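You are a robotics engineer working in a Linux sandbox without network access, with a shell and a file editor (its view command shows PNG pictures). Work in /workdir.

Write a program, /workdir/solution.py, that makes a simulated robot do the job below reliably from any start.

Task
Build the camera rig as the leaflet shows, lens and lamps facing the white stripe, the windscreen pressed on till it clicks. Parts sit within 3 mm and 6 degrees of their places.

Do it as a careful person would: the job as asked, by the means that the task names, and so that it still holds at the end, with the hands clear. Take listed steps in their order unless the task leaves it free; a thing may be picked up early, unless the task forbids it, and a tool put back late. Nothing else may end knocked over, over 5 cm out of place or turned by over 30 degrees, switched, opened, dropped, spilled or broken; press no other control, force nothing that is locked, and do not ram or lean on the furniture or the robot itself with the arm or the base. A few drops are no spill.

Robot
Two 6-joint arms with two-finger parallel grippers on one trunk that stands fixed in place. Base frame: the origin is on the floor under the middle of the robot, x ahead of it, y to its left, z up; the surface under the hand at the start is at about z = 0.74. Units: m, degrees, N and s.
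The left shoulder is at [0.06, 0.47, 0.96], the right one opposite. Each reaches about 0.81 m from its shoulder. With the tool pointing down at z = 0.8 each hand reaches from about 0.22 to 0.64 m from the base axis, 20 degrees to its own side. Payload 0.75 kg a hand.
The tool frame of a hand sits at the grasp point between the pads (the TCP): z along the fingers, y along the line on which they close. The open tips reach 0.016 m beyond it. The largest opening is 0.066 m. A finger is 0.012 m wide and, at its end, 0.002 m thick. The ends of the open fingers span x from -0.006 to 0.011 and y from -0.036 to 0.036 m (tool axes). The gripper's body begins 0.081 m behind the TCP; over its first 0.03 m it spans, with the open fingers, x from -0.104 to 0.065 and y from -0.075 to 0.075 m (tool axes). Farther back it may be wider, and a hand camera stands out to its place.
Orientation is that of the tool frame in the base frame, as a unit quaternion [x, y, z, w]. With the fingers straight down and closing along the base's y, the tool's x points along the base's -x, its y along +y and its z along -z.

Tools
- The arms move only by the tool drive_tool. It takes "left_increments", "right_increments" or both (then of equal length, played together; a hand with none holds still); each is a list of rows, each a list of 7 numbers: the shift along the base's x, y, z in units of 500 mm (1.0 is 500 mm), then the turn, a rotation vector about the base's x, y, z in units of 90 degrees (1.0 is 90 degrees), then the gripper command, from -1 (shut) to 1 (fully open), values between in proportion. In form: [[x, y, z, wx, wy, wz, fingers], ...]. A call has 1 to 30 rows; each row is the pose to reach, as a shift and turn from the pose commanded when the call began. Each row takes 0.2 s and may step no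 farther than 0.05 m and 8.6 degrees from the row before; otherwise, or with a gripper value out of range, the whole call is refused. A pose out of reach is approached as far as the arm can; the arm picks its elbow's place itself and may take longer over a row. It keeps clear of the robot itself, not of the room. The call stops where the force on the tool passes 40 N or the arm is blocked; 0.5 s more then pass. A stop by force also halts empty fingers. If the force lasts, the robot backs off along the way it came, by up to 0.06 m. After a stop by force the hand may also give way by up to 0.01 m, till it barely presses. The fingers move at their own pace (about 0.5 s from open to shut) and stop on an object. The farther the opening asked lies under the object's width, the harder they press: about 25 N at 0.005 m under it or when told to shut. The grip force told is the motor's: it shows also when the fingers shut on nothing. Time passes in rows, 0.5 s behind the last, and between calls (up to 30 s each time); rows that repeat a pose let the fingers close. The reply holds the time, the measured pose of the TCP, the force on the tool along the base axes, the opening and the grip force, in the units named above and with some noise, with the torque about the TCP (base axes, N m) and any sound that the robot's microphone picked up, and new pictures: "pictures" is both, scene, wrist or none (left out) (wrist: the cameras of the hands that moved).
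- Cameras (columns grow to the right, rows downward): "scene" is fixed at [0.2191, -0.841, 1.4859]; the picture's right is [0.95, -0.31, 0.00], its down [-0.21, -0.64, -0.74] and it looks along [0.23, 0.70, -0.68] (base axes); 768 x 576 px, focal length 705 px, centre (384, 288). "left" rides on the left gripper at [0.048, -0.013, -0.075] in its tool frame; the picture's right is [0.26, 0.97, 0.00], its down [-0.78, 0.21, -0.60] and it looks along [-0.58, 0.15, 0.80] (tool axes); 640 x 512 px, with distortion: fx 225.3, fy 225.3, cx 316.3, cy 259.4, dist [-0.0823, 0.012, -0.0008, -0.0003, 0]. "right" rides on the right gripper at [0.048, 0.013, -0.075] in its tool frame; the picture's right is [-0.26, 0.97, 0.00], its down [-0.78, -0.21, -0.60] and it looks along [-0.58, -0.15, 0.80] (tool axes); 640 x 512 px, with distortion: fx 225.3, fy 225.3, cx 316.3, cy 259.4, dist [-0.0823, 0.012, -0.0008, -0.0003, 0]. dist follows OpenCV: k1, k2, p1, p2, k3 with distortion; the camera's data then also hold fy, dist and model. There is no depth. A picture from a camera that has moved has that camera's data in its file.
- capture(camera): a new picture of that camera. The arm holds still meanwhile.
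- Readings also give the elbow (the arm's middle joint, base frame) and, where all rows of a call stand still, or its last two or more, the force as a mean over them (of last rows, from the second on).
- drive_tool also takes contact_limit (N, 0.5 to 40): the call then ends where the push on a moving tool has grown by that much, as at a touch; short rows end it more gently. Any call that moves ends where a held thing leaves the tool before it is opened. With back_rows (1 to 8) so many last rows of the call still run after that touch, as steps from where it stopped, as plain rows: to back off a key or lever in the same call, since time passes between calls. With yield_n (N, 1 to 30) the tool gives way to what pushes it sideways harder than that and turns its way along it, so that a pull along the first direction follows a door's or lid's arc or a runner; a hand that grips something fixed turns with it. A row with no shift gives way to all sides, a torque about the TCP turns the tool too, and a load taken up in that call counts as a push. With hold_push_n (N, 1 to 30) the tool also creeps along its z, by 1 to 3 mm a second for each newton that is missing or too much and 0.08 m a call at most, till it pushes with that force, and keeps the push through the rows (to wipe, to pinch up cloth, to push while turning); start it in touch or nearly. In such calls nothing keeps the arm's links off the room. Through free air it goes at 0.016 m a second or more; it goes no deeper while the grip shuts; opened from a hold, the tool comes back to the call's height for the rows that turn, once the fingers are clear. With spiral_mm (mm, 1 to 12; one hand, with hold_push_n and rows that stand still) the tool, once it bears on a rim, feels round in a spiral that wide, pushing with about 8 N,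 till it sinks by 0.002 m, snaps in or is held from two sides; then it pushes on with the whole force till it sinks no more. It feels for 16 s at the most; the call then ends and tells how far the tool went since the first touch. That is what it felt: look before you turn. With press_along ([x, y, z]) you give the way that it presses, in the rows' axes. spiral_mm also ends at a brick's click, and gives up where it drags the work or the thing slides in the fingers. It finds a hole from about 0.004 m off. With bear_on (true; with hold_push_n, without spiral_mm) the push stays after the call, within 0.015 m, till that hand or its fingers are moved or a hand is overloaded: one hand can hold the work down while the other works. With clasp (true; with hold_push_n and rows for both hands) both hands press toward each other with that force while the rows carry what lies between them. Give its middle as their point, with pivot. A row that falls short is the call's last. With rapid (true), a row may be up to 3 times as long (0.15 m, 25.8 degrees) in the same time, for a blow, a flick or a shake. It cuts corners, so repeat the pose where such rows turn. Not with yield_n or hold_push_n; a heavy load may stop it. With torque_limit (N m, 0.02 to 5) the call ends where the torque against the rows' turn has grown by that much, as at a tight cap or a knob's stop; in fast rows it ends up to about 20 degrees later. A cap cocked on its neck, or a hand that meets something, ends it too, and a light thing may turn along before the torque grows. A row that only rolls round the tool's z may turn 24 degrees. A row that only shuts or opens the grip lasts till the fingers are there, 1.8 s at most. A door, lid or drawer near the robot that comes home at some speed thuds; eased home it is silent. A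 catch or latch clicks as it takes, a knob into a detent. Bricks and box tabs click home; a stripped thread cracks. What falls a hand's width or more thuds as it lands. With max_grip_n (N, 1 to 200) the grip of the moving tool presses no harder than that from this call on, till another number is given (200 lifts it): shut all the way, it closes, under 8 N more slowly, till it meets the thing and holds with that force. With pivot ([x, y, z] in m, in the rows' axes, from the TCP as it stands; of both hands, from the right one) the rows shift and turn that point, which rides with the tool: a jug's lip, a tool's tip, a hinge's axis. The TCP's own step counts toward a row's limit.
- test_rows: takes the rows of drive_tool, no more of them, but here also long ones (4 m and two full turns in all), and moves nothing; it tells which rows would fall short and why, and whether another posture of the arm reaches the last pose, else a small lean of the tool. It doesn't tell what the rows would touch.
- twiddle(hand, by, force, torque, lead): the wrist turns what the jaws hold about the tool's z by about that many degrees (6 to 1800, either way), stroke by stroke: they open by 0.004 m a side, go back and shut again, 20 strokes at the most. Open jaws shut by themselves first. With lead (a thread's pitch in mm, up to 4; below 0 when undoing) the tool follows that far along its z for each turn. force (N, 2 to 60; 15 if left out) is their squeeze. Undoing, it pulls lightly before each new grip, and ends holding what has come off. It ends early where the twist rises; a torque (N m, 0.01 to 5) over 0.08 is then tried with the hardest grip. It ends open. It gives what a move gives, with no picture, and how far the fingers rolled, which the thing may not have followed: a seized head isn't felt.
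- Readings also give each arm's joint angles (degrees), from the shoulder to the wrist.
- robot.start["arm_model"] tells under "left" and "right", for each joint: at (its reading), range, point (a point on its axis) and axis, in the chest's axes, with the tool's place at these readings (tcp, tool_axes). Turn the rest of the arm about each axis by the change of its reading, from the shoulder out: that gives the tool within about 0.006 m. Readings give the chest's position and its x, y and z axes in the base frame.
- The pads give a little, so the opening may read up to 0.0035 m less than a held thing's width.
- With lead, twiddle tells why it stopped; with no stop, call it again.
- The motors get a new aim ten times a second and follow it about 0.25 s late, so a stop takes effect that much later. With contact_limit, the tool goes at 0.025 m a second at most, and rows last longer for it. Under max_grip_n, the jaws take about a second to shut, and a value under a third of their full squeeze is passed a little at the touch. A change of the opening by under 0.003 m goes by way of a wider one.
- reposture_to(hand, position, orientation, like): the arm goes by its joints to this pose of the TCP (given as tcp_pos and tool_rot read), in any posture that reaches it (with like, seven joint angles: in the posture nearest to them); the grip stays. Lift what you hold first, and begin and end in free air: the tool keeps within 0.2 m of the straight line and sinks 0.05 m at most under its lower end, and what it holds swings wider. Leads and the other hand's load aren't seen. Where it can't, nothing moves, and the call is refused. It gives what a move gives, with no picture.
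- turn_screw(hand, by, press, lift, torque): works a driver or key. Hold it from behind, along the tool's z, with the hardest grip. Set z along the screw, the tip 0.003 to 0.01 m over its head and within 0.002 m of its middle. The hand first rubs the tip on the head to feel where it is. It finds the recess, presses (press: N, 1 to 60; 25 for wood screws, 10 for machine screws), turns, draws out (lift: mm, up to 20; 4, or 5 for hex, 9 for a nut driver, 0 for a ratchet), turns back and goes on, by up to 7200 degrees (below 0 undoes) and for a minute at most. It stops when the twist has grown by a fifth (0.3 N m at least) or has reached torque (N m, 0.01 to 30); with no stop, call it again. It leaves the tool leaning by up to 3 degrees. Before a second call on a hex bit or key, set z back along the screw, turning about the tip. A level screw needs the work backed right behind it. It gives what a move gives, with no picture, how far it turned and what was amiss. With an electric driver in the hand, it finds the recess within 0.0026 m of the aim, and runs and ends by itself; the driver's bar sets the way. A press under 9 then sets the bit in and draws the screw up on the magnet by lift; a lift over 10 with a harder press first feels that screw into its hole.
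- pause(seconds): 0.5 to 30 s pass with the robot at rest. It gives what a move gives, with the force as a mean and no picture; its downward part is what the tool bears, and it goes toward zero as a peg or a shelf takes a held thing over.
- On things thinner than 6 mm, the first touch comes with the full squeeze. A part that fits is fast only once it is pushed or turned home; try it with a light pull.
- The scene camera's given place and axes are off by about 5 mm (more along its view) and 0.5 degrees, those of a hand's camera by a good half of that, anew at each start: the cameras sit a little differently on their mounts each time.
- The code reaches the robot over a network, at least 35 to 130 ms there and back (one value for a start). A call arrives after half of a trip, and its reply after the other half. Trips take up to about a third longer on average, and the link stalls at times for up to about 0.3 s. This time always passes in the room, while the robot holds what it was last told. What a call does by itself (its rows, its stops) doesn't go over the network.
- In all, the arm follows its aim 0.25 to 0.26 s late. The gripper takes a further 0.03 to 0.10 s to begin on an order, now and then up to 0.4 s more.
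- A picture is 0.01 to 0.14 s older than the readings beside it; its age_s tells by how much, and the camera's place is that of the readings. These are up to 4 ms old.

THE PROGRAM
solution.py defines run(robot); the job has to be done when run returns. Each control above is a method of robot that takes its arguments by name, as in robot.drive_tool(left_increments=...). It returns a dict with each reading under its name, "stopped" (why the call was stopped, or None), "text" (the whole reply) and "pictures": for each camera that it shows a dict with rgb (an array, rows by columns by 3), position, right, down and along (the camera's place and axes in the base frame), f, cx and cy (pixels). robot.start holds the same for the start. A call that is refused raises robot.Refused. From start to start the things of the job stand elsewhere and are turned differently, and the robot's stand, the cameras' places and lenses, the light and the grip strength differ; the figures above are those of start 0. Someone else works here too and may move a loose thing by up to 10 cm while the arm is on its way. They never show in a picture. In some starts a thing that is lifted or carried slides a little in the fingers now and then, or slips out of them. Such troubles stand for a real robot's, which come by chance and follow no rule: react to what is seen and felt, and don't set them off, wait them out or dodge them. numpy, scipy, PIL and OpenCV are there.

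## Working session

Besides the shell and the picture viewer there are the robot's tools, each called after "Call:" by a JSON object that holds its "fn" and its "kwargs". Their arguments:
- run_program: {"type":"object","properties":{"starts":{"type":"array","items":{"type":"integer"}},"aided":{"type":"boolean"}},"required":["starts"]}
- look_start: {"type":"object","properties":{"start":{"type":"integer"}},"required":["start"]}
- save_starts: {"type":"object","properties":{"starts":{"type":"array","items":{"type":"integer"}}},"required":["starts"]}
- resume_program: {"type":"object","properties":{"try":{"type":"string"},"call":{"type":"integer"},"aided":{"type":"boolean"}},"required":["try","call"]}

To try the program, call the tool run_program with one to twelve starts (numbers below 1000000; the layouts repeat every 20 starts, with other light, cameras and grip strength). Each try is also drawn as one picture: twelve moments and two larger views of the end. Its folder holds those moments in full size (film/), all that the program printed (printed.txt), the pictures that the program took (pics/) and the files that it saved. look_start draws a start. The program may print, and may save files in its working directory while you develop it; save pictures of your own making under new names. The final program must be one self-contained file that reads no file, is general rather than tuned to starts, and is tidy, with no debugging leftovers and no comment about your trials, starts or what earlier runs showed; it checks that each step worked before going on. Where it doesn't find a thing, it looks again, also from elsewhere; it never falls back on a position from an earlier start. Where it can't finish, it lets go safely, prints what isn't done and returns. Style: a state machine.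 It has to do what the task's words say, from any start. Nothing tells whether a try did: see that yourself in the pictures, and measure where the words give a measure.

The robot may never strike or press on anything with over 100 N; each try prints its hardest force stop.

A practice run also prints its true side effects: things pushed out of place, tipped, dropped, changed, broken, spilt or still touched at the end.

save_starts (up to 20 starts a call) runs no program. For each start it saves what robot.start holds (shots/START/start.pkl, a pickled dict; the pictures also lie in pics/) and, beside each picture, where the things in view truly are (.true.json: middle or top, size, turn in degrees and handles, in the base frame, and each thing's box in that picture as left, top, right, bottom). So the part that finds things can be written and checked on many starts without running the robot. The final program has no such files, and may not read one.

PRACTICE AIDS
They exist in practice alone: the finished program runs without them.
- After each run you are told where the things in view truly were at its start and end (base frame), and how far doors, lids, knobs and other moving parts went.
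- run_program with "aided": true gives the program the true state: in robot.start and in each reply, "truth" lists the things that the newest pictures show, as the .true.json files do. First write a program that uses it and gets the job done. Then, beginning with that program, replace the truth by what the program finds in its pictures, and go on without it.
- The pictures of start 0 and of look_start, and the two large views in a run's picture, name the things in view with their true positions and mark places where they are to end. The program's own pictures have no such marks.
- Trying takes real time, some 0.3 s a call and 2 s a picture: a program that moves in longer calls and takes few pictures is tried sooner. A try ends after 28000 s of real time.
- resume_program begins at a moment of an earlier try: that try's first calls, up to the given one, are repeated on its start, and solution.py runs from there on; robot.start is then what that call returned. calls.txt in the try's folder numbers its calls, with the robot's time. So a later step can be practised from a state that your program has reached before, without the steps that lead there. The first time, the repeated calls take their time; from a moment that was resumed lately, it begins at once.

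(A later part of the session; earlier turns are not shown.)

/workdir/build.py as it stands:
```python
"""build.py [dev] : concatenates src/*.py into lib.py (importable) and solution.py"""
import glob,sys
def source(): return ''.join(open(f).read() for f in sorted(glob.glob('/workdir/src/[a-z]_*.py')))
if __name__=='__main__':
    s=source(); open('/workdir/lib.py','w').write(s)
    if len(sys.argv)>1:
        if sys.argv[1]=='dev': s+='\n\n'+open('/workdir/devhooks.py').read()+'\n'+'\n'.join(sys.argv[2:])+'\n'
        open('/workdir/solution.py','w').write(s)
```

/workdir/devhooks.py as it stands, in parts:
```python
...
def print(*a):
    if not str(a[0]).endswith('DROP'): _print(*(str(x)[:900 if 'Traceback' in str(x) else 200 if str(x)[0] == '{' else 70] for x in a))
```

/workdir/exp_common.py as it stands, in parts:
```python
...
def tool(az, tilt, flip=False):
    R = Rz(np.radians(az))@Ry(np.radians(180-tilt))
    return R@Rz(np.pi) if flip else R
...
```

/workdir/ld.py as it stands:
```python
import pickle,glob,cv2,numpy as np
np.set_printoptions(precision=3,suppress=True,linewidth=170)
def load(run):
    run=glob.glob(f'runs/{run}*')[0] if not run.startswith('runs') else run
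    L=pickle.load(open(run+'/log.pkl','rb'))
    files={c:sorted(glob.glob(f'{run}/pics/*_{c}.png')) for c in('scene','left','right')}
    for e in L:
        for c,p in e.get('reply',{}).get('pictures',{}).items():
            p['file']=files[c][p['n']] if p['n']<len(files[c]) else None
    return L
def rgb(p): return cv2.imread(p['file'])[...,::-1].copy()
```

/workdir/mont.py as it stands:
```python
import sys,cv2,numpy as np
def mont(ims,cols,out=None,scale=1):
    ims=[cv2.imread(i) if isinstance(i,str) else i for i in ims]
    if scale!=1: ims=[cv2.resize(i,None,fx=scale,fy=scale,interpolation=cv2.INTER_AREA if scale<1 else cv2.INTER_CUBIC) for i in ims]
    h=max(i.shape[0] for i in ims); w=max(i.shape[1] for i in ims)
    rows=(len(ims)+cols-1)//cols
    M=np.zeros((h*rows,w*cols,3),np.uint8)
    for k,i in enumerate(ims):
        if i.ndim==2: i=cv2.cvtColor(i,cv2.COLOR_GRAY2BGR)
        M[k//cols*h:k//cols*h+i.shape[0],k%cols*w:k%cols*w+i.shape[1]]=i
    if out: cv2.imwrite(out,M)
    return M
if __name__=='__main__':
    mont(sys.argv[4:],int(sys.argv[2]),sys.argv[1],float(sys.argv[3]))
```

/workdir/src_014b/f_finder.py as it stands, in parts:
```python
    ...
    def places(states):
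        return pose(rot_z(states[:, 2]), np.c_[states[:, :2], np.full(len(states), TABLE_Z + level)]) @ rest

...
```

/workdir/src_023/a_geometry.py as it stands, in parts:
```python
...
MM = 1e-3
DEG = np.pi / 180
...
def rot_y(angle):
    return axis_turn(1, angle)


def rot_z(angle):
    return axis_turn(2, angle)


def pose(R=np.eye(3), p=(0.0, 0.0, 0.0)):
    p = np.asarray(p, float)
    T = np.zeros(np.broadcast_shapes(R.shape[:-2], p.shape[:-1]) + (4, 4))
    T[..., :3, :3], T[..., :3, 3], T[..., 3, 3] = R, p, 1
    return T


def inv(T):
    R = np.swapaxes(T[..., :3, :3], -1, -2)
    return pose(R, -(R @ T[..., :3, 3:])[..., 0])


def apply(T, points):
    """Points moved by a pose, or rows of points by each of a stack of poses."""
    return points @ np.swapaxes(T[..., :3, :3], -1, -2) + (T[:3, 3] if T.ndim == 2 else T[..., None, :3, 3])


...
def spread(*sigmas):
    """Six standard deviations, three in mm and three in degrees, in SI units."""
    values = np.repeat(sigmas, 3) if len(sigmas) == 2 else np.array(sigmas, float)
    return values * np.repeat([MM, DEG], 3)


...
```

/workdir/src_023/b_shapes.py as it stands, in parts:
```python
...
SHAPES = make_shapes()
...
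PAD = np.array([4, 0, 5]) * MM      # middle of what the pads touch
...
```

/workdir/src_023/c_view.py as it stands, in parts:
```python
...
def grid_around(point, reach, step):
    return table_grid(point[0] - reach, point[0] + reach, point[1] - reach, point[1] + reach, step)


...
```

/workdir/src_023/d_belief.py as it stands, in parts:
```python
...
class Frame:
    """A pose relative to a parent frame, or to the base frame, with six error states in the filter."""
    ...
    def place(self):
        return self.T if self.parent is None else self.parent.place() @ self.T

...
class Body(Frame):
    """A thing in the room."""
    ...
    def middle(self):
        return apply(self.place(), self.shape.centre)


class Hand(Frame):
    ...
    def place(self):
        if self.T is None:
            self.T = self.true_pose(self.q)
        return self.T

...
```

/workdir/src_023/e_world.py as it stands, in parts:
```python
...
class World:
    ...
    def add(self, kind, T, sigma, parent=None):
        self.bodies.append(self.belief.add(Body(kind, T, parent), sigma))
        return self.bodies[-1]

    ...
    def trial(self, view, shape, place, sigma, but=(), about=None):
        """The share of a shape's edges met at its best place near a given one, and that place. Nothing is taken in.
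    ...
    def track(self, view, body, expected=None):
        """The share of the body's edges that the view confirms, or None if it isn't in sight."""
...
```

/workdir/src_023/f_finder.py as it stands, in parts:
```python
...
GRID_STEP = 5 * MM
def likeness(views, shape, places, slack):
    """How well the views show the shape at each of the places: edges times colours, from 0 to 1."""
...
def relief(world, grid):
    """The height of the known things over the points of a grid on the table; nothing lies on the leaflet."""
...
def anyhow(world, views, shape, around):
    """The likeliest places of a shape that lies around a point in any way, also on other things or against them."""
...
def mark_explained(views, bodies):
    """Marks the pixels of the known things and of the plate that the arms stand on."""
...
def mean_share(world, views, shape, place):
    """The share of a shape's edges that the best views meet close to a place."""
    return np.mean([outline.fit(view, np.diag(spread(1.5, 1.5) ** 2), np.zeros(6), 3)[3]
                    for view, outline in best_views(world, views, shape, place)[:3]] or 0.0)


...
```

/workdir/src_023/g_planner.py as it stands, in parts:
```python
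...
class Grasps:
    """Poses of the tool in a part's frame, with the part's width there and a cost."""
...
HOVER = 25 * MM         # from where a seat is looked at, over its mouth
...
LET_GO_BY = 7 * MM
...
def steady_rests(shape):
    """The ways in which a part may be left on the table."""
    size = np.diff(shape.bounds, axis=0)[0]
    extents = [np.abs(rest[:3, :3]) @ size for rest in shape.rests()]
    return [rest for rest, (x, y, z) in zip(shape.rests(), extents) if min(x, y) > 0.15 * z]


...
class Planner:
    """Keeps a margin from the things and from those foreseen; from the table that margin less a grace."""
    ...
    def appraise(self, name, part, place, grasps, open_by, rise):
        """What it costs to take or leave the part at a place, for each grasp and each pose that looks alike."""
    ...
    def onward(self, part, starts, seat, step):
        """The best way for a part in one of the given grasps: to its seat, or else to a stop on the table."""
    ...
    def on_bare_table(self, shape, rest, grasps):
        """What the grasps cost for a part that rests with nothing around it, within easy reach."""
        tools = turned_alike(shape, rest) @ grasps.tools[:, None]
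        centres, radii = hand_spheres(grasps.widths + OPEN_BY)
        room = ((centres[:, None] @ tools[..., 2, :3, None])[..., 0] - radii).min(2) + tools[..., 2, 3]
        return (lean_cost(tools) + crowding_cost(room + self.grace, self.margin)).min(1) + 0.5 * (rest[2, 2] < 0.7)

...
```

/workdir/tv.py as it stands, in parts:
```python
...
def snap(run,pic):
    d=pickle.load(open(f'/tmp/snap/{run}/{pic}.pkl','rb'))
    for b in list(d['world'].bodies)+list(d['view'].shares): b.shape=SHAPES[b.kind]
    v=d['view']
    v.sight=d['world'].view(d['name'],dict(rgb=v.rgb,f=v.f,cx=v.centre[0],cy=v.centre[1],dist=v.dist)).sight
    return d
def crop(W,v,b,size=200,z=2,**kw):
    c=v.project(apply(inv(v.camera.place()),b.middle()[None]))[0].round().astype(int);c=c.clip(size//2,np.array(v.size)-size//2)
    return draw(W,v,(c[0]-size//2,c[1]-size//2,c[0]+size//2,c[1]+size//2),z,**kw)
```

```bash
cd /workdir && export OMP_NUM_THREADS=1 OPENBLAS_NUM_THREADS=1 && cat > y2.py <<'E'
from tv import *
d=snap('023_start243','r80');W=d['world'];p=d['part'];st=d['step'];way=d['way'];seat=d['built'][st.host].place()@st.seat
print('planned target up',way.target[2,:3].round(2),way.target[:3,3].round(3),'now up',p.place()[2,:3].round(2),p.middle().round(3))
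print('tool in part',(apply(way.tool,PAD)*1e3).round(1),way.tool[:3,2].round(2))
L=Planner(W,margin=-.5*MM,grace=3*MM)
g={'right':Grasps(inv(p.T)[None],np.array([.0352]),np.zeros(1))}
for k in range(3):
    w=L.onward(p,g,seat,st);print(w.cost,w.seats,w.target[2,:3].round(2),w.target[:3,3].round(3))
for rest in steady_rests(p.shape): print(rest[2,:3].round(1),L.on_bare_table(p.shape,rest,g['right']))
print(L.appraise('right',p,way.target,g['right'],LET_GO_BY,HOVER))
bs=L.best_stop
def b2(part,places,cr,starts,ends):
    r=bs(part,places,cr,starts,ends);print('  rest',places[0][2,:3].round(1),{n:round(x.costs.min(),2) for n,x in ends.items()},r and r.cost);return r
L.best_stop=b2;L.onward(p,g,seat,st)
E
python y2.py
```

```text
planned target up [0. 0. 1.] [ 0.45 -0.36  0.74] now up [-1.    0.    0.02] [0.318 0.064 0.822]
tool in part [ 0.  0. 55.] [ 0.87  0.   -0.5 ]
12.094641329164395 False [-1. -0.  0.] [0.35  0.083 0.78 ]
12.094641329164395 False [-1. -0.  0.] [0.35  0.083 0.78 ]
12.094641329164395 False [-1. -0.  0.] [0.35  0.083 0.78 ]
[0. 0. 1.] [1.168]
[0. 1. 0.] [inf]
[1. 0. 0.] [inf]
[ 0. -1.  0.] [inf]
[-1. -0.  0.] [0.809]
[ 0.  0. -1.] [inf]
[[1.311]]
  rest [0. 0. 1.] {'left': np.float64(6.09), 'right': np.float64(0.06)} None
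  rest [-1. -0.  0.] {'left': np.float64(6.22), 'right': np.float64(6.22)} 12.094641329164395
```

```bash
cd /workdir && cat /tmp/t247.txt; sed -n '13,70p' /tmp/t241.txt; grep -E "SETBACK|==|ADD|DROP|search ->|set_down ->" runs/023_start253/trace.txt | cut -c1-105 | sed -n '/== microphone/,$p' | head -20; cat sv4.py
```

```text
218 532 DROP pole 379.7 -72.3 856.0 None
218 532 SETBACK carry DROP
223 551 ADD pole 217.1 -514.4 748.0 up -0.00
226 567 search -> CHOOSE
226 567 SETBACK choose no way to take the part
229 584 ADD pole 358.7 312.8 788.3 up 1.00
234 599 ADD pole 187.3 -431.4 748.0 up 0.00
239 624 ADD pole 648.2 -709.1 762.7 up 0.40
246 655 ADD pole 868.4 -205.2 757.5 up 0.19
252 680 ADD pole 847.3 321.8 773.1 up 0.73
257 700 SETBACK search the part isn't to be seen
259 710 ADD pole 222.7 -373.2 748.0 up -0.00
263 726 search -> CHOOSE
263 726 SETBACK choose no way to take the part
266 741 ADD pole 197.6 -513.0 760.7 up -0.25
268 749 search -> CHOOSE
268 749 == right pole pole right cost 14.6 stop lean 22>10 w 16
284 835 SETBACK search the part isn't to be seen
284 835 SETBACK x GIVEN UP right pole right battery right filter right lamp
284 835 == left lamp lamp left cost 0.3 seats lean 10>10 w 36
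301 880 == left battery battery left cost 1.0 seats lean 10>10 w 33
316 918 == left filter filter left cost 1.2 seats lean 12>10 w 30
228 621 DROP pole 520.4 113.9 830.1 None
228 621 SETBACK carry DROP
231 625 SETBACK carry the part has slid in the fingers
242 644 == left lamp lamp right cost 0.5 seats lean 20>20 w 36
258 686 == right lamp lamp left cost 0.8 seats lean 10>10 w 36
278 730 == left battery battery right cost 1.3 seats lean 10>10 w 33
297 773 SETBACK choose no way to take the part
302 793 ADD battery 630.4 130.1 756.5 up 0.00
304 805 search -> CHOOSE
304 805 SETBACK choose no way to take the part
308 823 ADD battery 630.2 129.2 756.5 up 0.00
310 834 search -> CHOOSE
310 834 SETBACK choose no way to take the part
314 854 ADD battery 630.4 129.8 756.5 up 0.00
316 865 search -> CHOOSE
316 865 SETBACK choose no way to take the part
320 884 ADD battery 630.4 129.6 756.5 up 0.00
322 896 search -> CHOOSE
322 896 SETBACK choose no way to take the part
326 914 ADD battery 628.6 130.1 758.0 up -0.01
328 925 search -> CHOOSE
328 925 SETBACK choose no way to take the part
332 944 ADD battery 628.5 128.7 758.6 up -0.01
334 955 search -> CHOOSE
334 955 SETBACK choose no way to take the part
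338 974 ADD battery 627.7 130.7 759.1 up -0.04
340 986 search -> CHOOSE
340 986 SETBACK choose no way to take the part
340 986 SETBACK x GIVEN UP right battery
340 986 search -> CHOOSE
340 986 == left filter filter right cost 2.0 seats lean 18>20 w 30
359 1039 == right filter filter left cost 1.2 seats lean 30>30 w 6
366 1063 DROP filter 508.0 153.0 1002.1 thud
366 1063 SETBACK carry DROP
370 1074 ADD filter 396.8 382.4 780.7 up 1.00
374 1089 ADD filter 362.0 496.8 743.0 up 0.00
375 1098 search -> CHOOSE
375 1098 == right filter filter left cost 5.5 seats lean 38>50 w 30
382 1112 SETBACK grasp stopped in row 1 (left hand): the force on the tool passed its limit at 40 N (the 
383 1113 == right filter filter left cost 5.8 seats lean 38>50 w 30
384 1115 SETBACK approach the part lies the other way round
384 1115 == right filter filter left cost 18.2 stop lean 2>0 w 54
389 1128 SETBACK grasp the fingers missed the part
390 1130 == right filter filter left cost 15.1 stop lean 2>0 w 30
395 1142 SETBACK grasp the fingers missed the part
396 1144 == right filter filter left cost 7.8 seats lean 22>70 w 30
397 1146 SETBACK approach the part lies the other way round
397 1146 == right filter filter left cost 4.9 seats lean 27>60 w 30
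404 1160 SETBACK grasp stopped in row 1 (left hand): the force on the tool passed its limit at 43 N (the 
405 1162 == right filter filter left cost 5.8 seats lean 28>60 w 30
406 1163 SETBACK approach the part lies the other way round
406 1163 == right filter filter left cost 7.0 seats lean 31>60 w 30
412 1177 SETBACK grasp the fingers missed the part
413 1179 == right filter filter left cost 7.0 seats lean 31>60 w 30
418 1187 SETBACK grasp the fingers missed the part
419 1188 == right filter filter left cost 7.0 seats lean 31>60 w 30
420 1190 SETBACK approach the part lies the other way round
420 1190 == right filter filter left cost 6.2 seats lean 29>60 w 30
163 475 == microphone microphone left cost 0.9 seats lean 30>30 w 20
170 502 DROP microphone 470.7 38.5 936.5 thud, thud, thud
170 502 SETBACK carry DROP
174 513 ADD microphone 593.4 -107.9 839.8 up -0.75
178 532 ADD microphone 508.7 57.1 869.4 up -0.88
180 542 search -> CHOOSE
180 542 == microphone microphone left cost 12.4 stop lean 49>20 w 20
181 562 SETBACK approach the part lies the other way round
181 562 == microphone microphone left cost 0.4 seats lean 23>20 w 20
194 644 ADD microphone 245.8 456.9 772.0 up 1.00
200 670 ADD microphone 482.8 443.4 772.0 up 1.00
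212 728 SETBACK search the part isn't to be seen
223 784 ADD microphone 492.7 34.2 909.4 up 0.99
228 806 SETBACK search the part isn't to be seen
228 806 SETBACK x GIVEN UP windscreen microphone
228 806 == left pole pole right cost 0.1 seats lean 10>10 w 16
242 844 == right pole pole left cost 0.1 seats lean 10>10 w 16
271 899 == left lamp lamp left cost 3.4 seats lean 50>50 w 36
289 943 == right lamp lamp right cost 5.4 stop lean 30>30 w 36
302 983 set_down -> CHOOSE
"""sv4.py RUN size zoom pics : crops round the part at work"""
from tv import *
import sys
ims=[];size,z=int(sys.argv[2]),int(sys.argv[3])
for n in sys.argv[4:]:
    run=sys.argv[1]
    if ':' in n: run,n=n.split(':')
    d=snap(run,n.rstrip('-'));W,v=d['world'],d['view'];b=d['part'];kw=dict(mask=False,bodies=[Body('drive',pose(p=(9,9,9)))]) if n[-1]=='-' else {}
    ims.append(crop(W,v,b,size,z,**kw));cv2.putText(ims[-1],n,(4,14),0,.5,(0,255,255),1)
mont(ims,min(len(ims),max(1,1290//ims[0].shape[1])),'v/a.png')
```

```bash
cd /workdir && export OMP_NUM_THREADS=1 OPENBLAS_NUM_THREADS=1 && awk '$1>=169 && $1<=196' runs/023_start253/trace.txt | cut -c1-125; python - <<'E'
import pickle
L=pickle.load(open('runs/023_start253/log.pkl','rb'))
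last=None
for i,e in enumerate(L):
    r=e.get('reply')
    if r and i>160:
        for t in r.get('truth',[]):
            if t['name']=='pencil microphone':
                c=tuple(round(x,3) for x in t['centre'])
                if c!=last: print(i,c,t['tilt'])
                last=c
E
```

```text
169 496   travel 6 inhand 0.5 0.0 -0.8 0.2 0.2 0.3 | F 0.5 0.5 -3.0 w 18.4
169 496     see l53 inhand -0.3 -0.0 0.1 0.3 0.4 0.2 | mic86
169 496 grasp -> CARRY
170 502 DROP microphone 470.7 38.5 936.5 thud, thud, thud
170 502 SETBACK carry DROP
171 503   grip 2  | F -1.8 1.1 0.3 w 65.9
171 503 recover -> CHOOSE
171 503 choose -> SEARCH
172 505   travel 4  | F 4.3 -4.6 -0.1 w 65.9
172 505     see l54  | hol91
173 509   travel 13  | F 2.6 0.8 0.9 w 65.9
174 513   travel 15  | F -4.8 -4.9 -2.2 w 66.0
174 513     see r30  | hol93
174 513 ADD microphone 593.4 -107.9 839.8 up -0.75
175 520   travel 7  | F -5.6 -2.9 -1.9 w 66.0
175 520     see r31  | hol90
176 524   travel 8  | F -5.8 0.9 -1.4 w 66.0
176 524     see r32  | mic24
177 528   travel 14  | F 3.2 -1.0 1.4 w 66.0
178 532   travel 16  | F -1.6 2.2 1.0 w 65.9
178 532     see l55  | hol83
178 532 ADD microphone 508.7 57.1 869.4 up -0.88
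180 542   travel 24  | F -6.9 3.3 -2.2 w 65.9
180 542     see l56  | hol88 rem0
180 542 search -> CHOOSE
180 542 == microphone microphone left cost 12.4 stop lean 49>20 w 20
181 562   travel 14 tool 2.2 -0.8 -57.4 0.3 1.1 0.1 | F -0.1 0.4 2.2 w 33.8
181 562     see l57 tool 1.8 -1.0 -57.6 0.2 1.3 0.3 | hol92 mic35
181 562 SETBACK approach the part lies the other way round
181 562 recover -> CHOOSE
181 562 == microphone microphone left cost 0.4 seats lean 23>20 w 20
182 572   travel 15 tool -4.7 2.4 -56.7 0.0 -0.8 -0.5 | F 0.2 -0.6 1.8 w 33.8
182 572     see l58 tool -5.0 2.4 -56.9 0.0 -0.9 -0.5 | hol97 mic27
182 572 approach -> SEARCH
183 577   travel 14  | F 3.8 0.4 1.7 w 33.8
184 581   travel 16  | F -3.7 -3.9 0.1 w 66.0
184 581     see r33  | hol93
185 588   travel 16  | F 2.7 -0.3 0.8 w 66.0
186 592   travel 15  | F -5.9 1.7 -1.5 w 66.3
186 592     see l59  | hol92
187 599   travel 7  | F 0.6 -1.1 0.7 w 66.3
187 599     see l60  | hol94
188 608   travel 15  | F 2.2 0.3 1.0 w 66.3
189 612   travel 18  | F -2.3 -5.3 0.6 w 66.0
189 612     see r34  | hol89
190 622   travel 18  | F 1.3 0.5 2.4 w 66.0
190 622     see r35  | 
191 629   travel 16  | F 2.7 0.3 0.9 w 66.0
192 633   travel 15  | F -3.5 0.3 0.9 w 66.3
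192 633     see l61  | 
193 640   travel 15  | F 3.5 -0.2 1.0 w 66.3
194 644   travel 14  | F -2.5 -1.7 0.8 w 66.0
194 644     see r36  | hol83
194 644 ADD microphone 245.8 456.9 772.0 up 1.00
195 650   travel 14  | F 2.7 -0.2 1.7 w 66.0
196 652   travel 6  | F -0.2 -0.7 1.6 w 66.3
196 652     see l62  | mic20
161 (0.606, 0.119, 0.772) 0
168 (0.607, 0.118, 0.772) 0
169 (0.604, 0.119, 0.814) 1
170 (0.062, 0.08, 0.15) 90
```

```bash
cd /workdir && export OMP_NUM_THREADS=1 OPENBLAS_NUM_THREADS=1 && awk '$1>=218 && $1<=232' runs/023_start247/trace.txt | cut -c1-100; cat x5.py; cat t10.py | head -40
```

```text
218 532 DROP pole 379.7 -72.3 856.0 None
218 532 SETBACK carry DROP
219 534   grip 2  | F -0.3 -0.5 1.1 w 65.7
219 534 recover -> CHOOSE
219 534 choose -> SEARCH
220 535   travel 4  | F 3.0 3.9 -1.1 w 65.7
220 535     see r37  | bas83
221 540   travel 13  | F 3.2 0.4 1.1 w 65.7
222 544   travel 17  | F 0.7 -0.3 2.2 w 66.2
222 544     see l59  | bas73
223 551   travel 11  | F -1.3 6.2 -0.8 w 66.2
223 551     see l60  | bas72
223 551 ADD pole 217.1 -514.4 748.0 up -0.00
224 560   travel 18  | F 2.9 -0.8 0.1 w 66.2
225 562   travel 6  | F -0.1 -0.3 1.3 w 65.7
225 562     see r38  | pol31
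226 567   travel 16  | F -3.0 2.1 0.2 w 65.7
226 567     see r39  | bas83
226 567 search -> CHOOSE
226 567 SETBACK choose no way to take the part
226 567 recover -> CHOOSE
226 567 choose -> SEARCH
227 574   travel 5  | F 2.9 -1.8 -1.0 w 65.7
227 574     see r40  | bas86
228 578   travel 11  | F -1.6 -2.3 1.0 w 65.7
228 578     see r41  | 
229 584   travel 15  | F 2.6 -1.9 0.7 w 65.7
229 584     see r42  | bas73
229 584 ADD pole 358.7 312.8 788.3 up 1.00
230 587   travel 6  | F -0.3 -0.3 -2.5 w 65.7
231 589   travel 7  | F -0.6 -0.1 1.5 w 66.2
231 589     see l61  | bas78 pol35
232 593   travel 12  | F -2.9 3.4 -0.2 w 66.2
232 593     see l62  | bas86 pol32
from tv import *
import sys
run,kind=sys.argv[1:3]
for n in sys.argv[3:]:
    d=snap(run,n);W,v=d['world'],d['view']
    print(n,[((b.middle()*1e3).round().astype(int).tolist(),b.place()[2,:3].round(2).tolist(),round(v.shares.get(b,-1),2)) for b in W.of_kind(kind)],W.lacking())
from t9 import *
for s in sys.argv[1:]:
    W,V,R,miss,first,t0,t1=survey(s);out=[];rng=np.random.default_rng(1);done=set()
    for b in [b for b in W.bodies if b.kind in GRIPS]:
        if b.kind in done and b.place()[2,2]>.9: continue
        done.add(b.kind)
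        if b.kind in('filter','drive','battery','riser'): continue
        O=[(len(o.points),i) for i,v in enumerate(V) if v.name in HANDS for o in [W.outline(v,b.shape,b.place(),[b])] if o]
        vs=[V[i] for n,i in sorted(O)[::-1][:3]];T=b.place();mid=b.middle();W.remove(b);n=len(W.bodies);t=time.process_time()
        around=np.r_[mid[:2]+rng.uniform(-.08,.08,2),TABLE_Z]
        offers=[(m,p) for m,p in anyhow(W,vs,b.shape,around) if m>.3];sh={m:mean_share(W,vs,b.shape,p) for m,p in offers};offers.sort(key=lambda o:-o[0]*sh[o[0]]**2);t=time.process_time()-t
        d=[norm(apply(p,b.shape.centre)-mid)*1e3 for m,p in offers]
        ang=[np.arccos(abs(p[:3,2]@T[:3,2]).clip(0,1))/DEG for m,p in offers]
        true=likeness(vs,b.shape,T[None],1)[0]
        out.append('%s true%.2f,%.2f '%(b.kind[:5],true,mean_share(W,vs,b.shape,T))+' '.join('%.2f,%.2f/%.0fmm/%.0f'%(m,sh[m],e,a) for (m,p),e,a in zip(offers[:2],d,ang))+' %.0fs'%t)
        W.add(b.kind,T,spread(1.,1.))
    print(s,*out,sep='\n  ',flush=True)
```

```bash
cd /workdir && export OMP_NUM_THREADS=1 OPENBLAS_NUM_THREADS=1 && cat > y3.py <<'E'
"""y3.py RUN x y z size zoom pics: crops round a point"""
from tv import *
import sys
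run=sys.argv[1];P=np.array(list(map(float,sys.argv[2:5])));size,z=int(sys.argv[5]),int(sys.argv[6]);ims=[]
for n in sys.argv[7:]:
    d=snap(run,n.rstrip('-'));W,v=d['world'],d['view'];b=Body('drive',pose(p=P-SHAPES['drive'].centre))
    kw=dict(mask=False,bodies=[Body('drive',pose(p=(9,9,9)))]) if n[-1]=='-' else {}
    ims.append(crop(W,v,b,size,z,**kw));cv2.putText(ims[-1],n,(4,14),0,.5,(0,255,255),1)
mont(ims,min(len(ims),max(1,1290//ims[0].shape[1])),'v/a.png')
E
python y3.py 023_start247 .374 -.018 .748 200 2 r37- l59- l60- r39- r40- r42-; python - <<'E'
import pickle
L=pickle.load(open('runs/023_start247/log.pkl','rb'))
for t in L[222]['reply']['truth']:
    if 'pole' in t['name']: print(t)
E
```

```text
{'name': 'lamp pole', 'centre': [0.47, 0.185, 0.788], 'size': [0.016, 0.016, 0.085], 'yaw': -90.0, 'tilt': 0, 'foot_top_z': [0.746, 0.831]}
{'name': 'lamp pole', 'centre': [0.388, -0.025, 0.759], 'size': [0.016, 0.016, 0.085], 'yaw': 180.0, 'tilt': 78, 'foot_top_z': [0.74, 0.778]}
```

View /workdir/v/a.png

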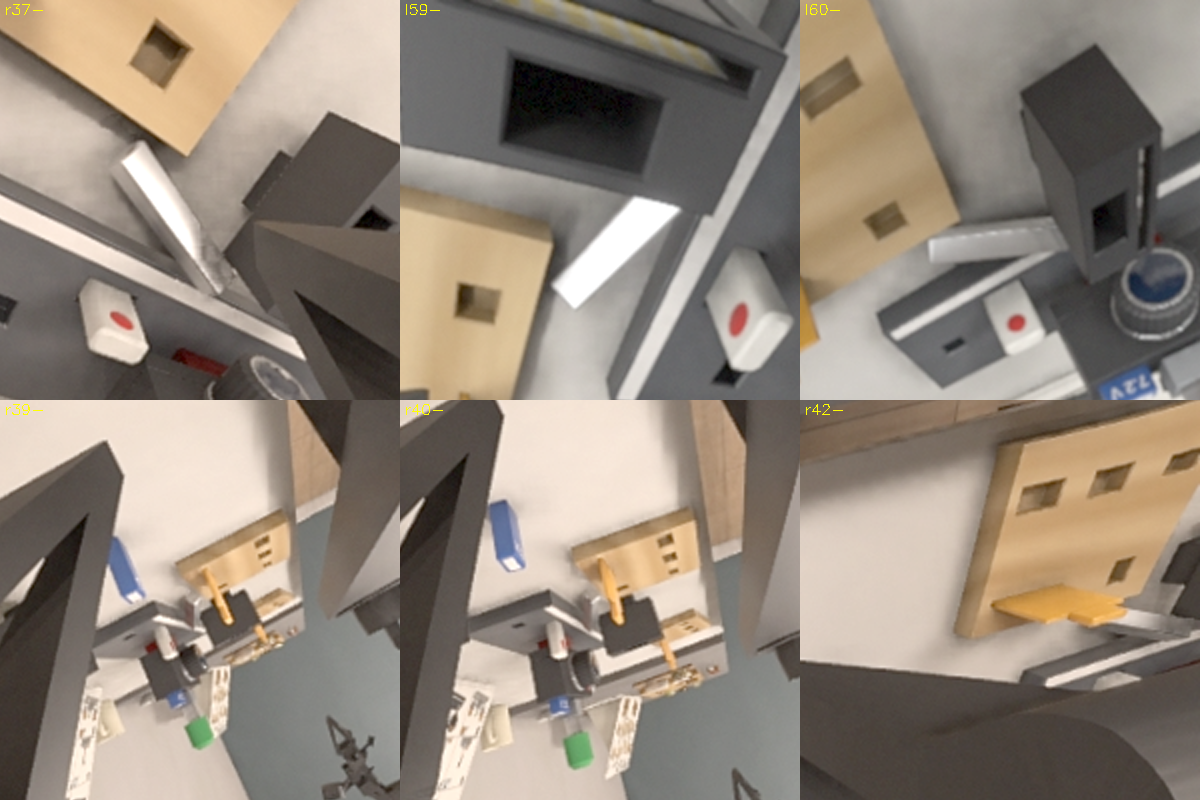

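```bash
cd /workdir && export OMP_NUM_THREADS=1 OPENBLAS_NUM_THREADS=1 && cat > y4.py <<'E'
from tv import *
import sys
def views(run,pics):
    ds=[snap(run,p) for p in pics];W=ds[-1]['world'];V=[]
    for d in ds:
        v=d['view'];T=v.camera.place();v.camera=W.belief.add(Frame(T),spread(.5,.1));v.shares={};V.append(v)
        for b in W.bodies: W.track(v,b)
    return W,V,ds[-1]
if __name__=='__main__':
    W,V,d=views('023_start247',['r37','l59','l60']);sh=SHAPES['pole']
    for b in W.bodies: print(b.kind,b.middle().round(3),b.place()[2,:3].round(1),end='; ')
    print()
    mark_explained(V,W.bodies)
    c=np.array([.388,-.025,.759])
    best=[]
    for yaw in range(0,360,5):
        for spin in (0,20,45,70):
            T=pose(rot_z(yaw*DEG)@rot_y(78*DEG)@rot_z(spin*DEG),c)@pose(p=-sh.centre);best.append((likeness(V,sh,T[None],3)[0],yaw,spin,T))
    m,yaw,spin,T=max(best,key=lambda b:b[0]);print(m,yaw,spin)
    for k in range(2): s,T=W.trial(V[0],sh,T,spread(2.,3.))
    print(s,likeness(V,sh,T[None],1),[round(mean_share(W,[v],sh,T),2) for v in V],apply(T,sh.centre).round(3))
    g=grid_around(c,.25,GRID_STEP/2);h=relief(W,g);pts=apply(T,np.r_[sh.edges[:,0],sh.ridges[:,0],sh.spots[::3]]);cl=((pts-g[0,0])[:,:2]/(GRID_STEP/2)).round().astype(int)
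    print('room',((pts[:,2]-h[cl[:,0],cl[:,1]])*1e3).round().min())
    for k in range(2):
        for m,p in anyhow(W,V,sh,np.array([.38,-.07,.758])): print(round(m,2),round(mean_share(W,V,sh,p),2),apply(p,sh.centre).round(3),p[2,2].round(2))
E
python y4.py
```

```text
base [0.47  0.047 0.751] [-0. -0.  1.]; left rack [0.312 0.357 0.749] [-0. -0.  1.]; right rack [ 0.291 -0.124  0.749] [ 0. -0.  1.]; pole [0.472 0.182 0.789] [ 0. -0.  1.]; filter [0.346 0.402 0.781] [0. 0. 1.]; filter [ 0.33  -0.166  0.781] [-0. -0.  1.]; drive [0.47  0.086 0.846] [-0. -0.  1.]; leaflet [0.782 0.096 0.884] [ 0. -0.  1.]; camera [0.455 0.046 0.813] [-0. -0.  1.]; lamp [0.351 0.022 0.777] [ 0. -0.  1.]; lamp [ 0.47  -0.299  0.777] [-0. -0.  1.]; battery [ 0.37  -0.329  0.764] [-0. -0.  1.]; battery [0.575 0.317 0.764] [ 0. -0.  1.]; battery [0.471 0.01  0.84 ] [ 0. -0.  1.]; windscreen [0.47  0.048 0.913] [-0. -0.  1.]; riser [0.47  0.046 0.772] [-0.  0.  1.]; microphone [0.471 0.049 0.885] [-0. -0.  1.]; remote [ 0.44  -0.038  0.776] [-0.  0.  1.]; holder [0.47  0.049 0.853] [-0. -0.  1.]; 
0.3369246433519572 70 70
0.724953445983695 [0.274] [np.float64(0.72), np.float64(0.69), np.float64(0.75)] [ 0.389 -0.028  0.759]
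room 0.0
0.43 0.58 [ 0.202 -0.032  0.751] -0.04
0.4 0.36 [ 0.441 -0.308  0.783] 0.95
0.38 0.53 [ 0.487 -0.345  0.825] -0.06
0.31 0.74 [ 0.39  -0.027  0.759] -0.18
0.4 0.48 [ 0.466 -0.344  0.826] -0.18
0.41 0.35 [ 0.208 -0.018  0.76 ] 0.23
0.39 0.28 [ 0.444 -0.317  0.782] 0.96
0.32 0.66 [ 0.392 -0.029  0.756] 0.16
```

```bash
cd /workdir && for r in 250 249; do echo "## $r"; sed -n '/SHIFT/,$p' runs/023_start$r/trace.txt | grep -E "SETBACK|==|ADD|DROP|->|see" | cut -c1-110 | head -48; done; sed -n '1,12p' /tmp/t241.txt
```

```text
## 250
96 254 SETBACK x SHIFT base 24.6 -42.7
98 265     see r13 tool 0.1 -2.9 -55.3 0.1 -0.6 0.5 | bas38 cam37 rem2 bat38 dri82
99 268     see r14 tool 0.4 1.0 -12.5 -0.3 0.3 -0.8 | bas17 cam40 dri84 bat28
100 270 approach -> GRASP
102 273     see r15 inhand -0.5 0.0 -1.2 0.6 -1.1 -0.1 | cam37 bas21 bat37 dri86
102 273 grasp -> CARRY
103 280     see r16 inhand 0.2 -0.1 0.0 0.1 0.7 -0.1 | cam43 bas26 dri88
103 280 carry -> SET_DOWN
108 289     see r17 tool -0.8 -0.2 -55.6 -0.3 -0.3 0.0 | cam36 bas23 dri92
108 289 set_down -> CHOOSE
110 298     see l34  | cam17 bas30 rem12
112 306     see r18  | bas21 cam32 rem1
112 306 choose -> SEARCH
114 313     see r19  | 
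114 313 ADD camera 224.3 -17.4 799.0 up 0.00
114 313 ADD remote 468.3 -45.3 754.0 up 0.00
115 329     see r20  | cam13
116 334     see r21  | cam13
117 338     see r22  | 
118 342     see r23  | 
120 350     see l35  | rem8
120 350 ADD base 524.2 103.8 748.8 up 1.00
121 360     see l36  | rem39
123 376     see l37  | 
125 393     see r24  | 
127 410     see l38  | pol26
128 422     see l39  | 
129 436     see l40  | lam39
129 436 ADD camera 219.8 316.7 799.0 up 0.00
130 449     see l41  | cam27
131 453     see l42  | cam10
133 460     see r25  | pol38
134 474     see r26  | 
136 490     see l43  | pol14
136 490 ADD camera 424.0 563.6 773.0 up 1.00
137 500     see l44  | cam8
138 504     see l45  | cam2
139 507     see l46  | 
141 519     see r27  | 
142 525     see r28  | 
142 525 SETBACK search the part isn't to be seen
142 525 recover -> CHOOSE
142 525 choose -> SEARCH
144 538     see l47  | 
145 541     see l48  | 
145 541 ADD camera 219.5 372.4 799.0 up 0.00
146 552     see l49  | cam10
147 557     see l50  | cam10
## 249
117 364 SETBACK x SHIFT base -38.3 -21.8
119 375     see r28 tool -0.3 1.7 -56.7 -0.3 -0.8 -1.5 | bat93
120 378     see r29 tool -0.1 0.1 -12.4 0.4 -0.1 0.1 | bat91
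121 379 approach -> GRASP
123 382     see r30 inhand 0.6 -0.2 -0.8 0.0 0.8 -0.0 | bat88
123 382 grasp -> CARRY
125 393     see r31 miss -0.3 -2.0 54.2 -0.0 -0.7 0.5 | cam19 bas6 rem0 bat83
125 393 SETBACK carry the seat isn't where it was
127 398 recover -> CARRY
129 406     see r32 inhand -0.0 0.1 0.3 -0.1 0.5 0.2 | bat88
129 406 carry -> SET_DOWN
134 415     see r33 tool 2.2 0.6 -56.6 0.1 -1.3 -0.8 | bat93
134 415 set_down -> CHOOSE
135 419     see r34  | cam16 bas16 rem0 dri0
136 424     see r35  | bas20 cam28 rem14 dri20 ris0
136 424 choose -> SEARCH
137 429     see r36  | 
137 429 ADD base 490.7 2.0 751.0 up 1.00
139 444     see l35  | bas36 lam39
139 444 ADD drive 552.1 200.1 828.7 up -0.77
140 462     see l36  | dri0
141 465     see l37  | dri0
143 473     see r37  | 
143 473 ADD remote 460.5 -82.9 775.9 up 1.00
144 490     see r38  | 
146 498     see l38  | 
148 519     see r39  | 
150 539     see l39  | rem25
152 559     see r40  | 
153 574     see r41  | mic32
153 574 ADD drive 372.4 -38.6 751.0 up 0.00
154 588     see r42  | dri0
155 591     see r43  | dri0
157 599     see l40  | 
157 599 ADD drive 345.0 -236.7 767.5 up 1.00
159 614     see r44  | dri27
160 618     see r45  | dri20
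162 624     see l41  | rem0 fil38 pol34
164 643     see r46  | 
165 658     see r47  | 
167 675     see l42  | 
167 675 ADD drive 370.8 408.2 777.9 up 0.74
168 687     see l43  | dri27
169 690     see l44  | dri19
170 693     see l45  | rig30 rem0 pol36
170 693 SETBACK search the part isn't to be seen
170 693 recover -> CHOOSE
172 710     see r48  | 
120 349 DROP battery 527.5 17.1 892.6 None
120 349 SETBACK carry DROP
124 360 ADD battery 629.0 130.9 759.1 up -0.03
126 370 search -> CHOOSE
126 370 == camera battery battery left cost 17.6 stop lean 30>30 w 48
127 379 SETBACK approach the part lies the other way round
128 382 == camera battery battery left cost 3.3 seats lean 50>49 w 33
145 422 == holder holder right cost 3.2 seats lean 40>41 w 28
163 465 == microphone microphone left cost 1.3 seats lean 40>40 w 20
179 508 == windscreen windscreen right cost 1.0 seats lean 30>30 w 36
197 553 == left pole pole right cost 0.2 seats lean 10>10 w 16
220 599 == right pole pole left cost 0.3 seats lean 10>10 w 16
```

```bash
cd /workdir && export OMP_NUM_THREADS=1 OPENBLAS_NUM_THREADS=1 && awk '$1>=375 && $1<=445' runs/023_start241/trace.txt | grep -v "recover" | cut -c1-125 | head -90; python - <<'E'
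import pickle
L=pickle.load(open('runs/023_start241/log.pkl','rb'))
last=None
for i,e in enumerate(L):
    r=e.get('reply')
    if r and i>365:
        for t in r.get('truth',[]):
            if t['name']=='amber filter' and t['centre'][1]>0.3:
                c=tuple(round(x,3) for x in t['centre'])
                if c!=last: print(i,c,t['yaw'],t['tilt'],t['foot_top_z'])
                last=c
E
```

```text
375 1098   travel 12  | F 3.0 1.9 -0.8 w 66.2
375 1098     see l87  | lam88
375 1098 search -> CHOOSE
375 1098 == right filter filter left cost 5.5 seats lean 38>50 w 30
377 1105   travel 23 tool -0.2 -2.1 -55.0 0.0 -0.6 0.1 | F -1.0 -2.0 1.6 w 44.2
377 1105     see l88 tool 0.5 -2.4 -55.7 0.2 -0.8 0.3 | fil88
378 1108   travel 6 tool 1.4 1.5 -11.4 -0.4 0.3 -0.3 | F 0.6 -0.1 2.5 w 44.2
378 1108     see l89 tool 1.3 0.9 -11.6 -0.3 0.3 -0.1 | fil80
379 1109   creep 2 tool -0.3 -0.7 -2.5 0.3 -0.2 0.1 | F -3.1 2.5 11.1 w 44.3
380 1110   creep 1 tool -0.7 -0.9 -2.5 0.6 0.1 -0.3 | F -6.3 5.9 22.6 w 44.7
381 1111   creep 1 tool -0.7 -0.8 -2.6 0.7 0.3 -0.5 | F -6.3 4.9 23.5 w 44.7
381 1111 approach -> GRASP
382 1112 SETBACK grasp stopped in row 1 (left hand): the force on the tool passed its limit at 40 N (the readings are from af
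383 1113   travel 5 tool -1.7 1.3 -55.9 0.5 0.2 -0.8 | F -0.4 -1.1 -3.7 w 28.9
383 1113 == right filter filter left cost 5.8 seats lean 38>50 w 30
384 1115   travel 2 tool 0.1 -0.4 -55.7 -0.1 0.1 0.1 | F -2.8 -2.5 1.0 w 43.8
384 1115     see l90 tool 0.0 -0.4 -55.8 -0.1 0.0 0.0 | fil14
384 1115 SETBACK approach the part lies the other way round
384 1115 == right filter filter left cost 18.2 stop lean 2>0 w 54
385 1121   travel 15 tool 0.5 -0.5 -55.8 0.2 0.3 0.0 | F 0.3 0.2 -1.6 w 65.8
385 1121     see l91 tool 0.7 -0.3 -55.5 0.1 0.4 -0.0 | fil72
386 1124   travel 6 tool 1.4 -0.1 -10.5 0.0 0.1 -0.0 | F 0.6 -0.2 1.9 w 65.8
386 1124     see l92 tool 0.8 -0.2 -10.3 0.0 0.0 -0.2 | fil68
387 1125   creep 2 tool 1.1 0.4 -0.1 -0.2 0.2 0.1 | F -0.7 0.1 1.4 w 65.8
387 1125 approach -> GRASP
388 1126   grip 2 tool 0.4 1.6 -0.1 -0.3 0.1 -0.4 | F -1.8 0.0 1.7 w 0.0
389 1128   grip 2 tool -1.4 3.5 -0.7 -0.2 -0.3 -0.2 | F -0.6 -0.3 5.1 w 65.5
389 1128 SETBACK grasp the fingers missed the part
390 1130   travel 5 tool -0.3 -0.7 -56.2 -0.5 -0.1 0.2 | F 0.6 -0.9 -3.6 w 65.5
390 1130 == right filter filter left cost 15.1 stop lean 2>0 w 30
391 1136   travel 14 tool -1.2 0.4 -54.7 0.4 -0.3 0.0 | F 2.4 0.5 -2.5 w 43.4
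391 1136     see l93 tool 7.7 -2.6 -54.3 0.2 0.1 3.5 | lam1 fil65
392 1138   travel 7 tool 1.6 0.9 -11.8 0.2 0.2 -0.1 | F -0.2 -1.1 2.1 w 43.4
392 1138     see l94 tool 1.5 1.2 -12.1 -0.1 0.2 -0.2 | fil66 lea38
393 1140   creep 2 tool 0.8 0.2 0.1 -0.1 0.1 -0.2 | F 1.1 0.3 1.4 w 43.4
393 1140 approach -> GRASP
394 1141   grip 2 tool -0.1 -0.6 0.6 0.1 -0.2 -0.0 | F -0.9 0.2 0.7 w 0.1
395 1142   grip 2 tool 0.0 -0.8 0.7 0.2 -0.2 -0.0 | F 0.2 -0.2 0.9 w 43.9
395 1142 SETBACK grasp the fingers missed the part
396 1144   travel 5 tool -0.5 -1.3 -54.1 0.2 0.1 -0.0 | F 0.1 0.6 -2.8 w 43.9
396 1144 == right filter filter left cost 7.8 seats lean 22>70 w 30
397 1146   travel 5 tool 1.2 0.4 -56.1 0.2 -0.3 0.4 | F -3.6 1.1 1.1 w 43.9
397 1146     see l95 tool -0.5 1.0 -55.5 0.5 0.8 0.4 | fil73
397 1146 SETBACK approach the part lies the other way round
397 1146 == right filter filter left cost 4.9 seats lean 27>60 w 30
399 1154   travel 26 tool -0.2 -0.4 -54.7 -0.2 -0.2 -0.2 | F 2.1 1.5 -2.5 w 43.9
399 1154     see l96 tool 1.7 -0.9 -55.5 -0.5 -0.7 -0.5 | fil87
400 1156   travel 6 tool 0.1 0.3 -11.5 0.1 0.3 0.2 | F -0.1 0.6 1.6 w 43.9
400 1156     see l97 tool 0.1 0.0 -12.1 0.4 0.2 0.2 | fil80
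401 1158   creep 2 tool -0.3 1.0 -2.4 0.2 0.0 0.1 | F -7.6 0.6 16.0 w 42.6
402 1158   creep 1 tool -0.3 0.6 -2.1 0.4 0.1 0.1 | F -11.9 0.7 23.9 w 42.1
403 1159   creep 1 tool -0.5 0.5 -2.0 0.5 0.1 0.2 | F -16.5 4.0 32.8 w 41.8
403 1159 approach -> GRASP
404 1160 SETBACK grasp stopped in row 1 (left hand): the force on the tool passed its limit at 43 N (the readings are from af
405 1162   travel 5 tool -1.4 1.8 -55.9 0.4 -0.1 -0.1 | F 0.0 -1.0 -3.0 w 28.8
405 1162 == right filter filter left cost 5.8 seats lean 28>60 w 30
406 1163   travel 2 tool 0.1 0.3 -54.8 -0.4 0.2 0.1 | F -2.8 -1.5 -0.1 w 43.8
406 1163     see l98 tool -0.1 0.4 -54.9 -0.5 0.2 0.1 | fil15
406 1163 SETBACK approach the part lies the other way round
406 1163 == right filter filter left cost 7.0 seats lean 31>60 w 30
408 1171   travel 26 tool -0.1 -0.6 -55.1 0.6 0.2 -0.3 | F -3.3 1.5 0.3 w 43.8
408 1171     see l99 tool 0.2 0.4 -55.1 1.1 0.1 -0.6 | fil70
409 1173   travel 6 tool -0.4 0.3 -12.0 -0.2 -0.0 0.6 | F 0.9 0.0 1.1 w 43.8
409 1173     see l100 tool -0.3 0.4 -11.7 -0.1 0.0 0.5 | fil72
410 1175   creep 2 tool -0.5 0.6 -1.5 -0.3 0.0 -0.0 | F 1.9 -3.1 11.1 w 43.9
410 1175 approach -> GRASP
411 1176   grip 2 tool -0.6 -4.2 -1.4 0.3 0.4 0.2 | F -4.6 -3.4 9.4 w 0.0
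412 1177   grip 2 tool 0.4 3.7 -1.2 -0.6 0.0 0.2 | F 4.8 0.2 5.7 w 43.2
412 1177 SETBACK grasp the fingers missed the part
413 1179   travel 5 tool -1.0 -1.6 -55.3 0.0 -0.2 -0.2 | F -0.3 0.2 -2.4 w 43.6
413 1179 == right filter filter left cost 7.0 seats lean 31>60 w 30
414 1180   travel 2 tool 0.2 0.6 -55.5 0.1 0.2 -0.1 | F -3.0 0.0 3.0 w 43.6
414 1180     see l101 tool 0.3 1.0 -55.6 0.3 0.2 -0.0 | fil70
415 1183   travel 6 tool -0.4 0.2 -12.1 -0.1 -0.1 0.3 | F 0.6 0.7 1.3 w 43.6
415 1183     see l102 tool -0.4 0.1 -11.9 -0.2 -0.0 0.3 | fil73
416 1184   creep 2 tool -0.2 0.1 -1.3 -0.1 0.0 -0.1 | F 1.1 -2.0 5.9 w 44.0
416 1184 approach -> GRASP
417 1186   grip 2 tool -0.6 -5.5 -1.4 0.3 0.5 0.6 | F -3.2 -3.7 9.8 w 0.1
418 1187   grip 2 tool 1.1 1.9 -0.8 -0.4 0.2 0.1 | F 3.5 0.3 5.9 w 43.7
418 1187 SETBACK grasp the fingers missed the part
419 1188   travel 5 tool 0.5 0.2 -53.8 0.2 0.0 -0.3 | F -0.4 0.2 -2.4 w 43.8
419 1188 == right filter filter left cost 7.0 seats lean 31>60 w 30
420 1190   travel 1 tool -0.7 -0.2 -55.4 -0.1 0.1 0.2 | F -1.0 0.3 -3.0 w 43.8
420 1190     see l103 tool -0.5 -0.4 -55.7 -0.1 -0.2 0.2 | fil70
420 1190 SETBACK approach the part lies the other way round
420 1190 == right filter filter left cost 6.2 seats lean 29>60 w 30
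422 1197   travel 26 tool 0.3 -0.1 -55.3 -0.1 -0.1 -0.3 | F 1.5 1.7 -3.1 w 43.8
422 1197     see l104 tool 0.1 -0.3 -55.7 -0.1 -0.1 -0.0 | fil87
423 1200   travel 6 tool -1.2 0.3 -12.8 -0.0 0.2 0.4 | F 0.5 0.9 2.1 w 43.8
423 1200     see l105 tool -1.1 0.1 -12.5 0.2 0.3 0.5 | fil80
366 (0.359, 0.493, 0.742) -155.0 88 [0.738, 0.746]
382 (0.36, 0.493, 0.743) -156.0 88 [0.739, 0.747]
383 (0.344, 0.523, 0.784) -155.0 89 [0.78, 0.788]
384 (0.344, 0.523, 0.742) -155.0 88 [0.738, 0.746]
388 (0.335, 0.538, 0.742) -151.0 88 [0.738, 0.746]
389 (0.348, 0.516, 0.742) -152.0 88 [0.738, 0.747]
390 (0.348, 0.515, 0.742) -152.0 88 [0.738, 0.746]
404 (0.348, 0.514, 0.742) -151.0 88 [0.738, 0.746]
405 (0.336, 0.538, 0.789) -149.0 88 [0.784, 0.793]
406 (0.337, 0.538, 0.742) -149.0 88 [0.738, 0.746]
425 (0.338, 0.538, 0.743) -150.0 89 [0.739, 0.747]
426 (0.337, 0.537, 0.787) -150.0 88 [0.782, 0.791]
```

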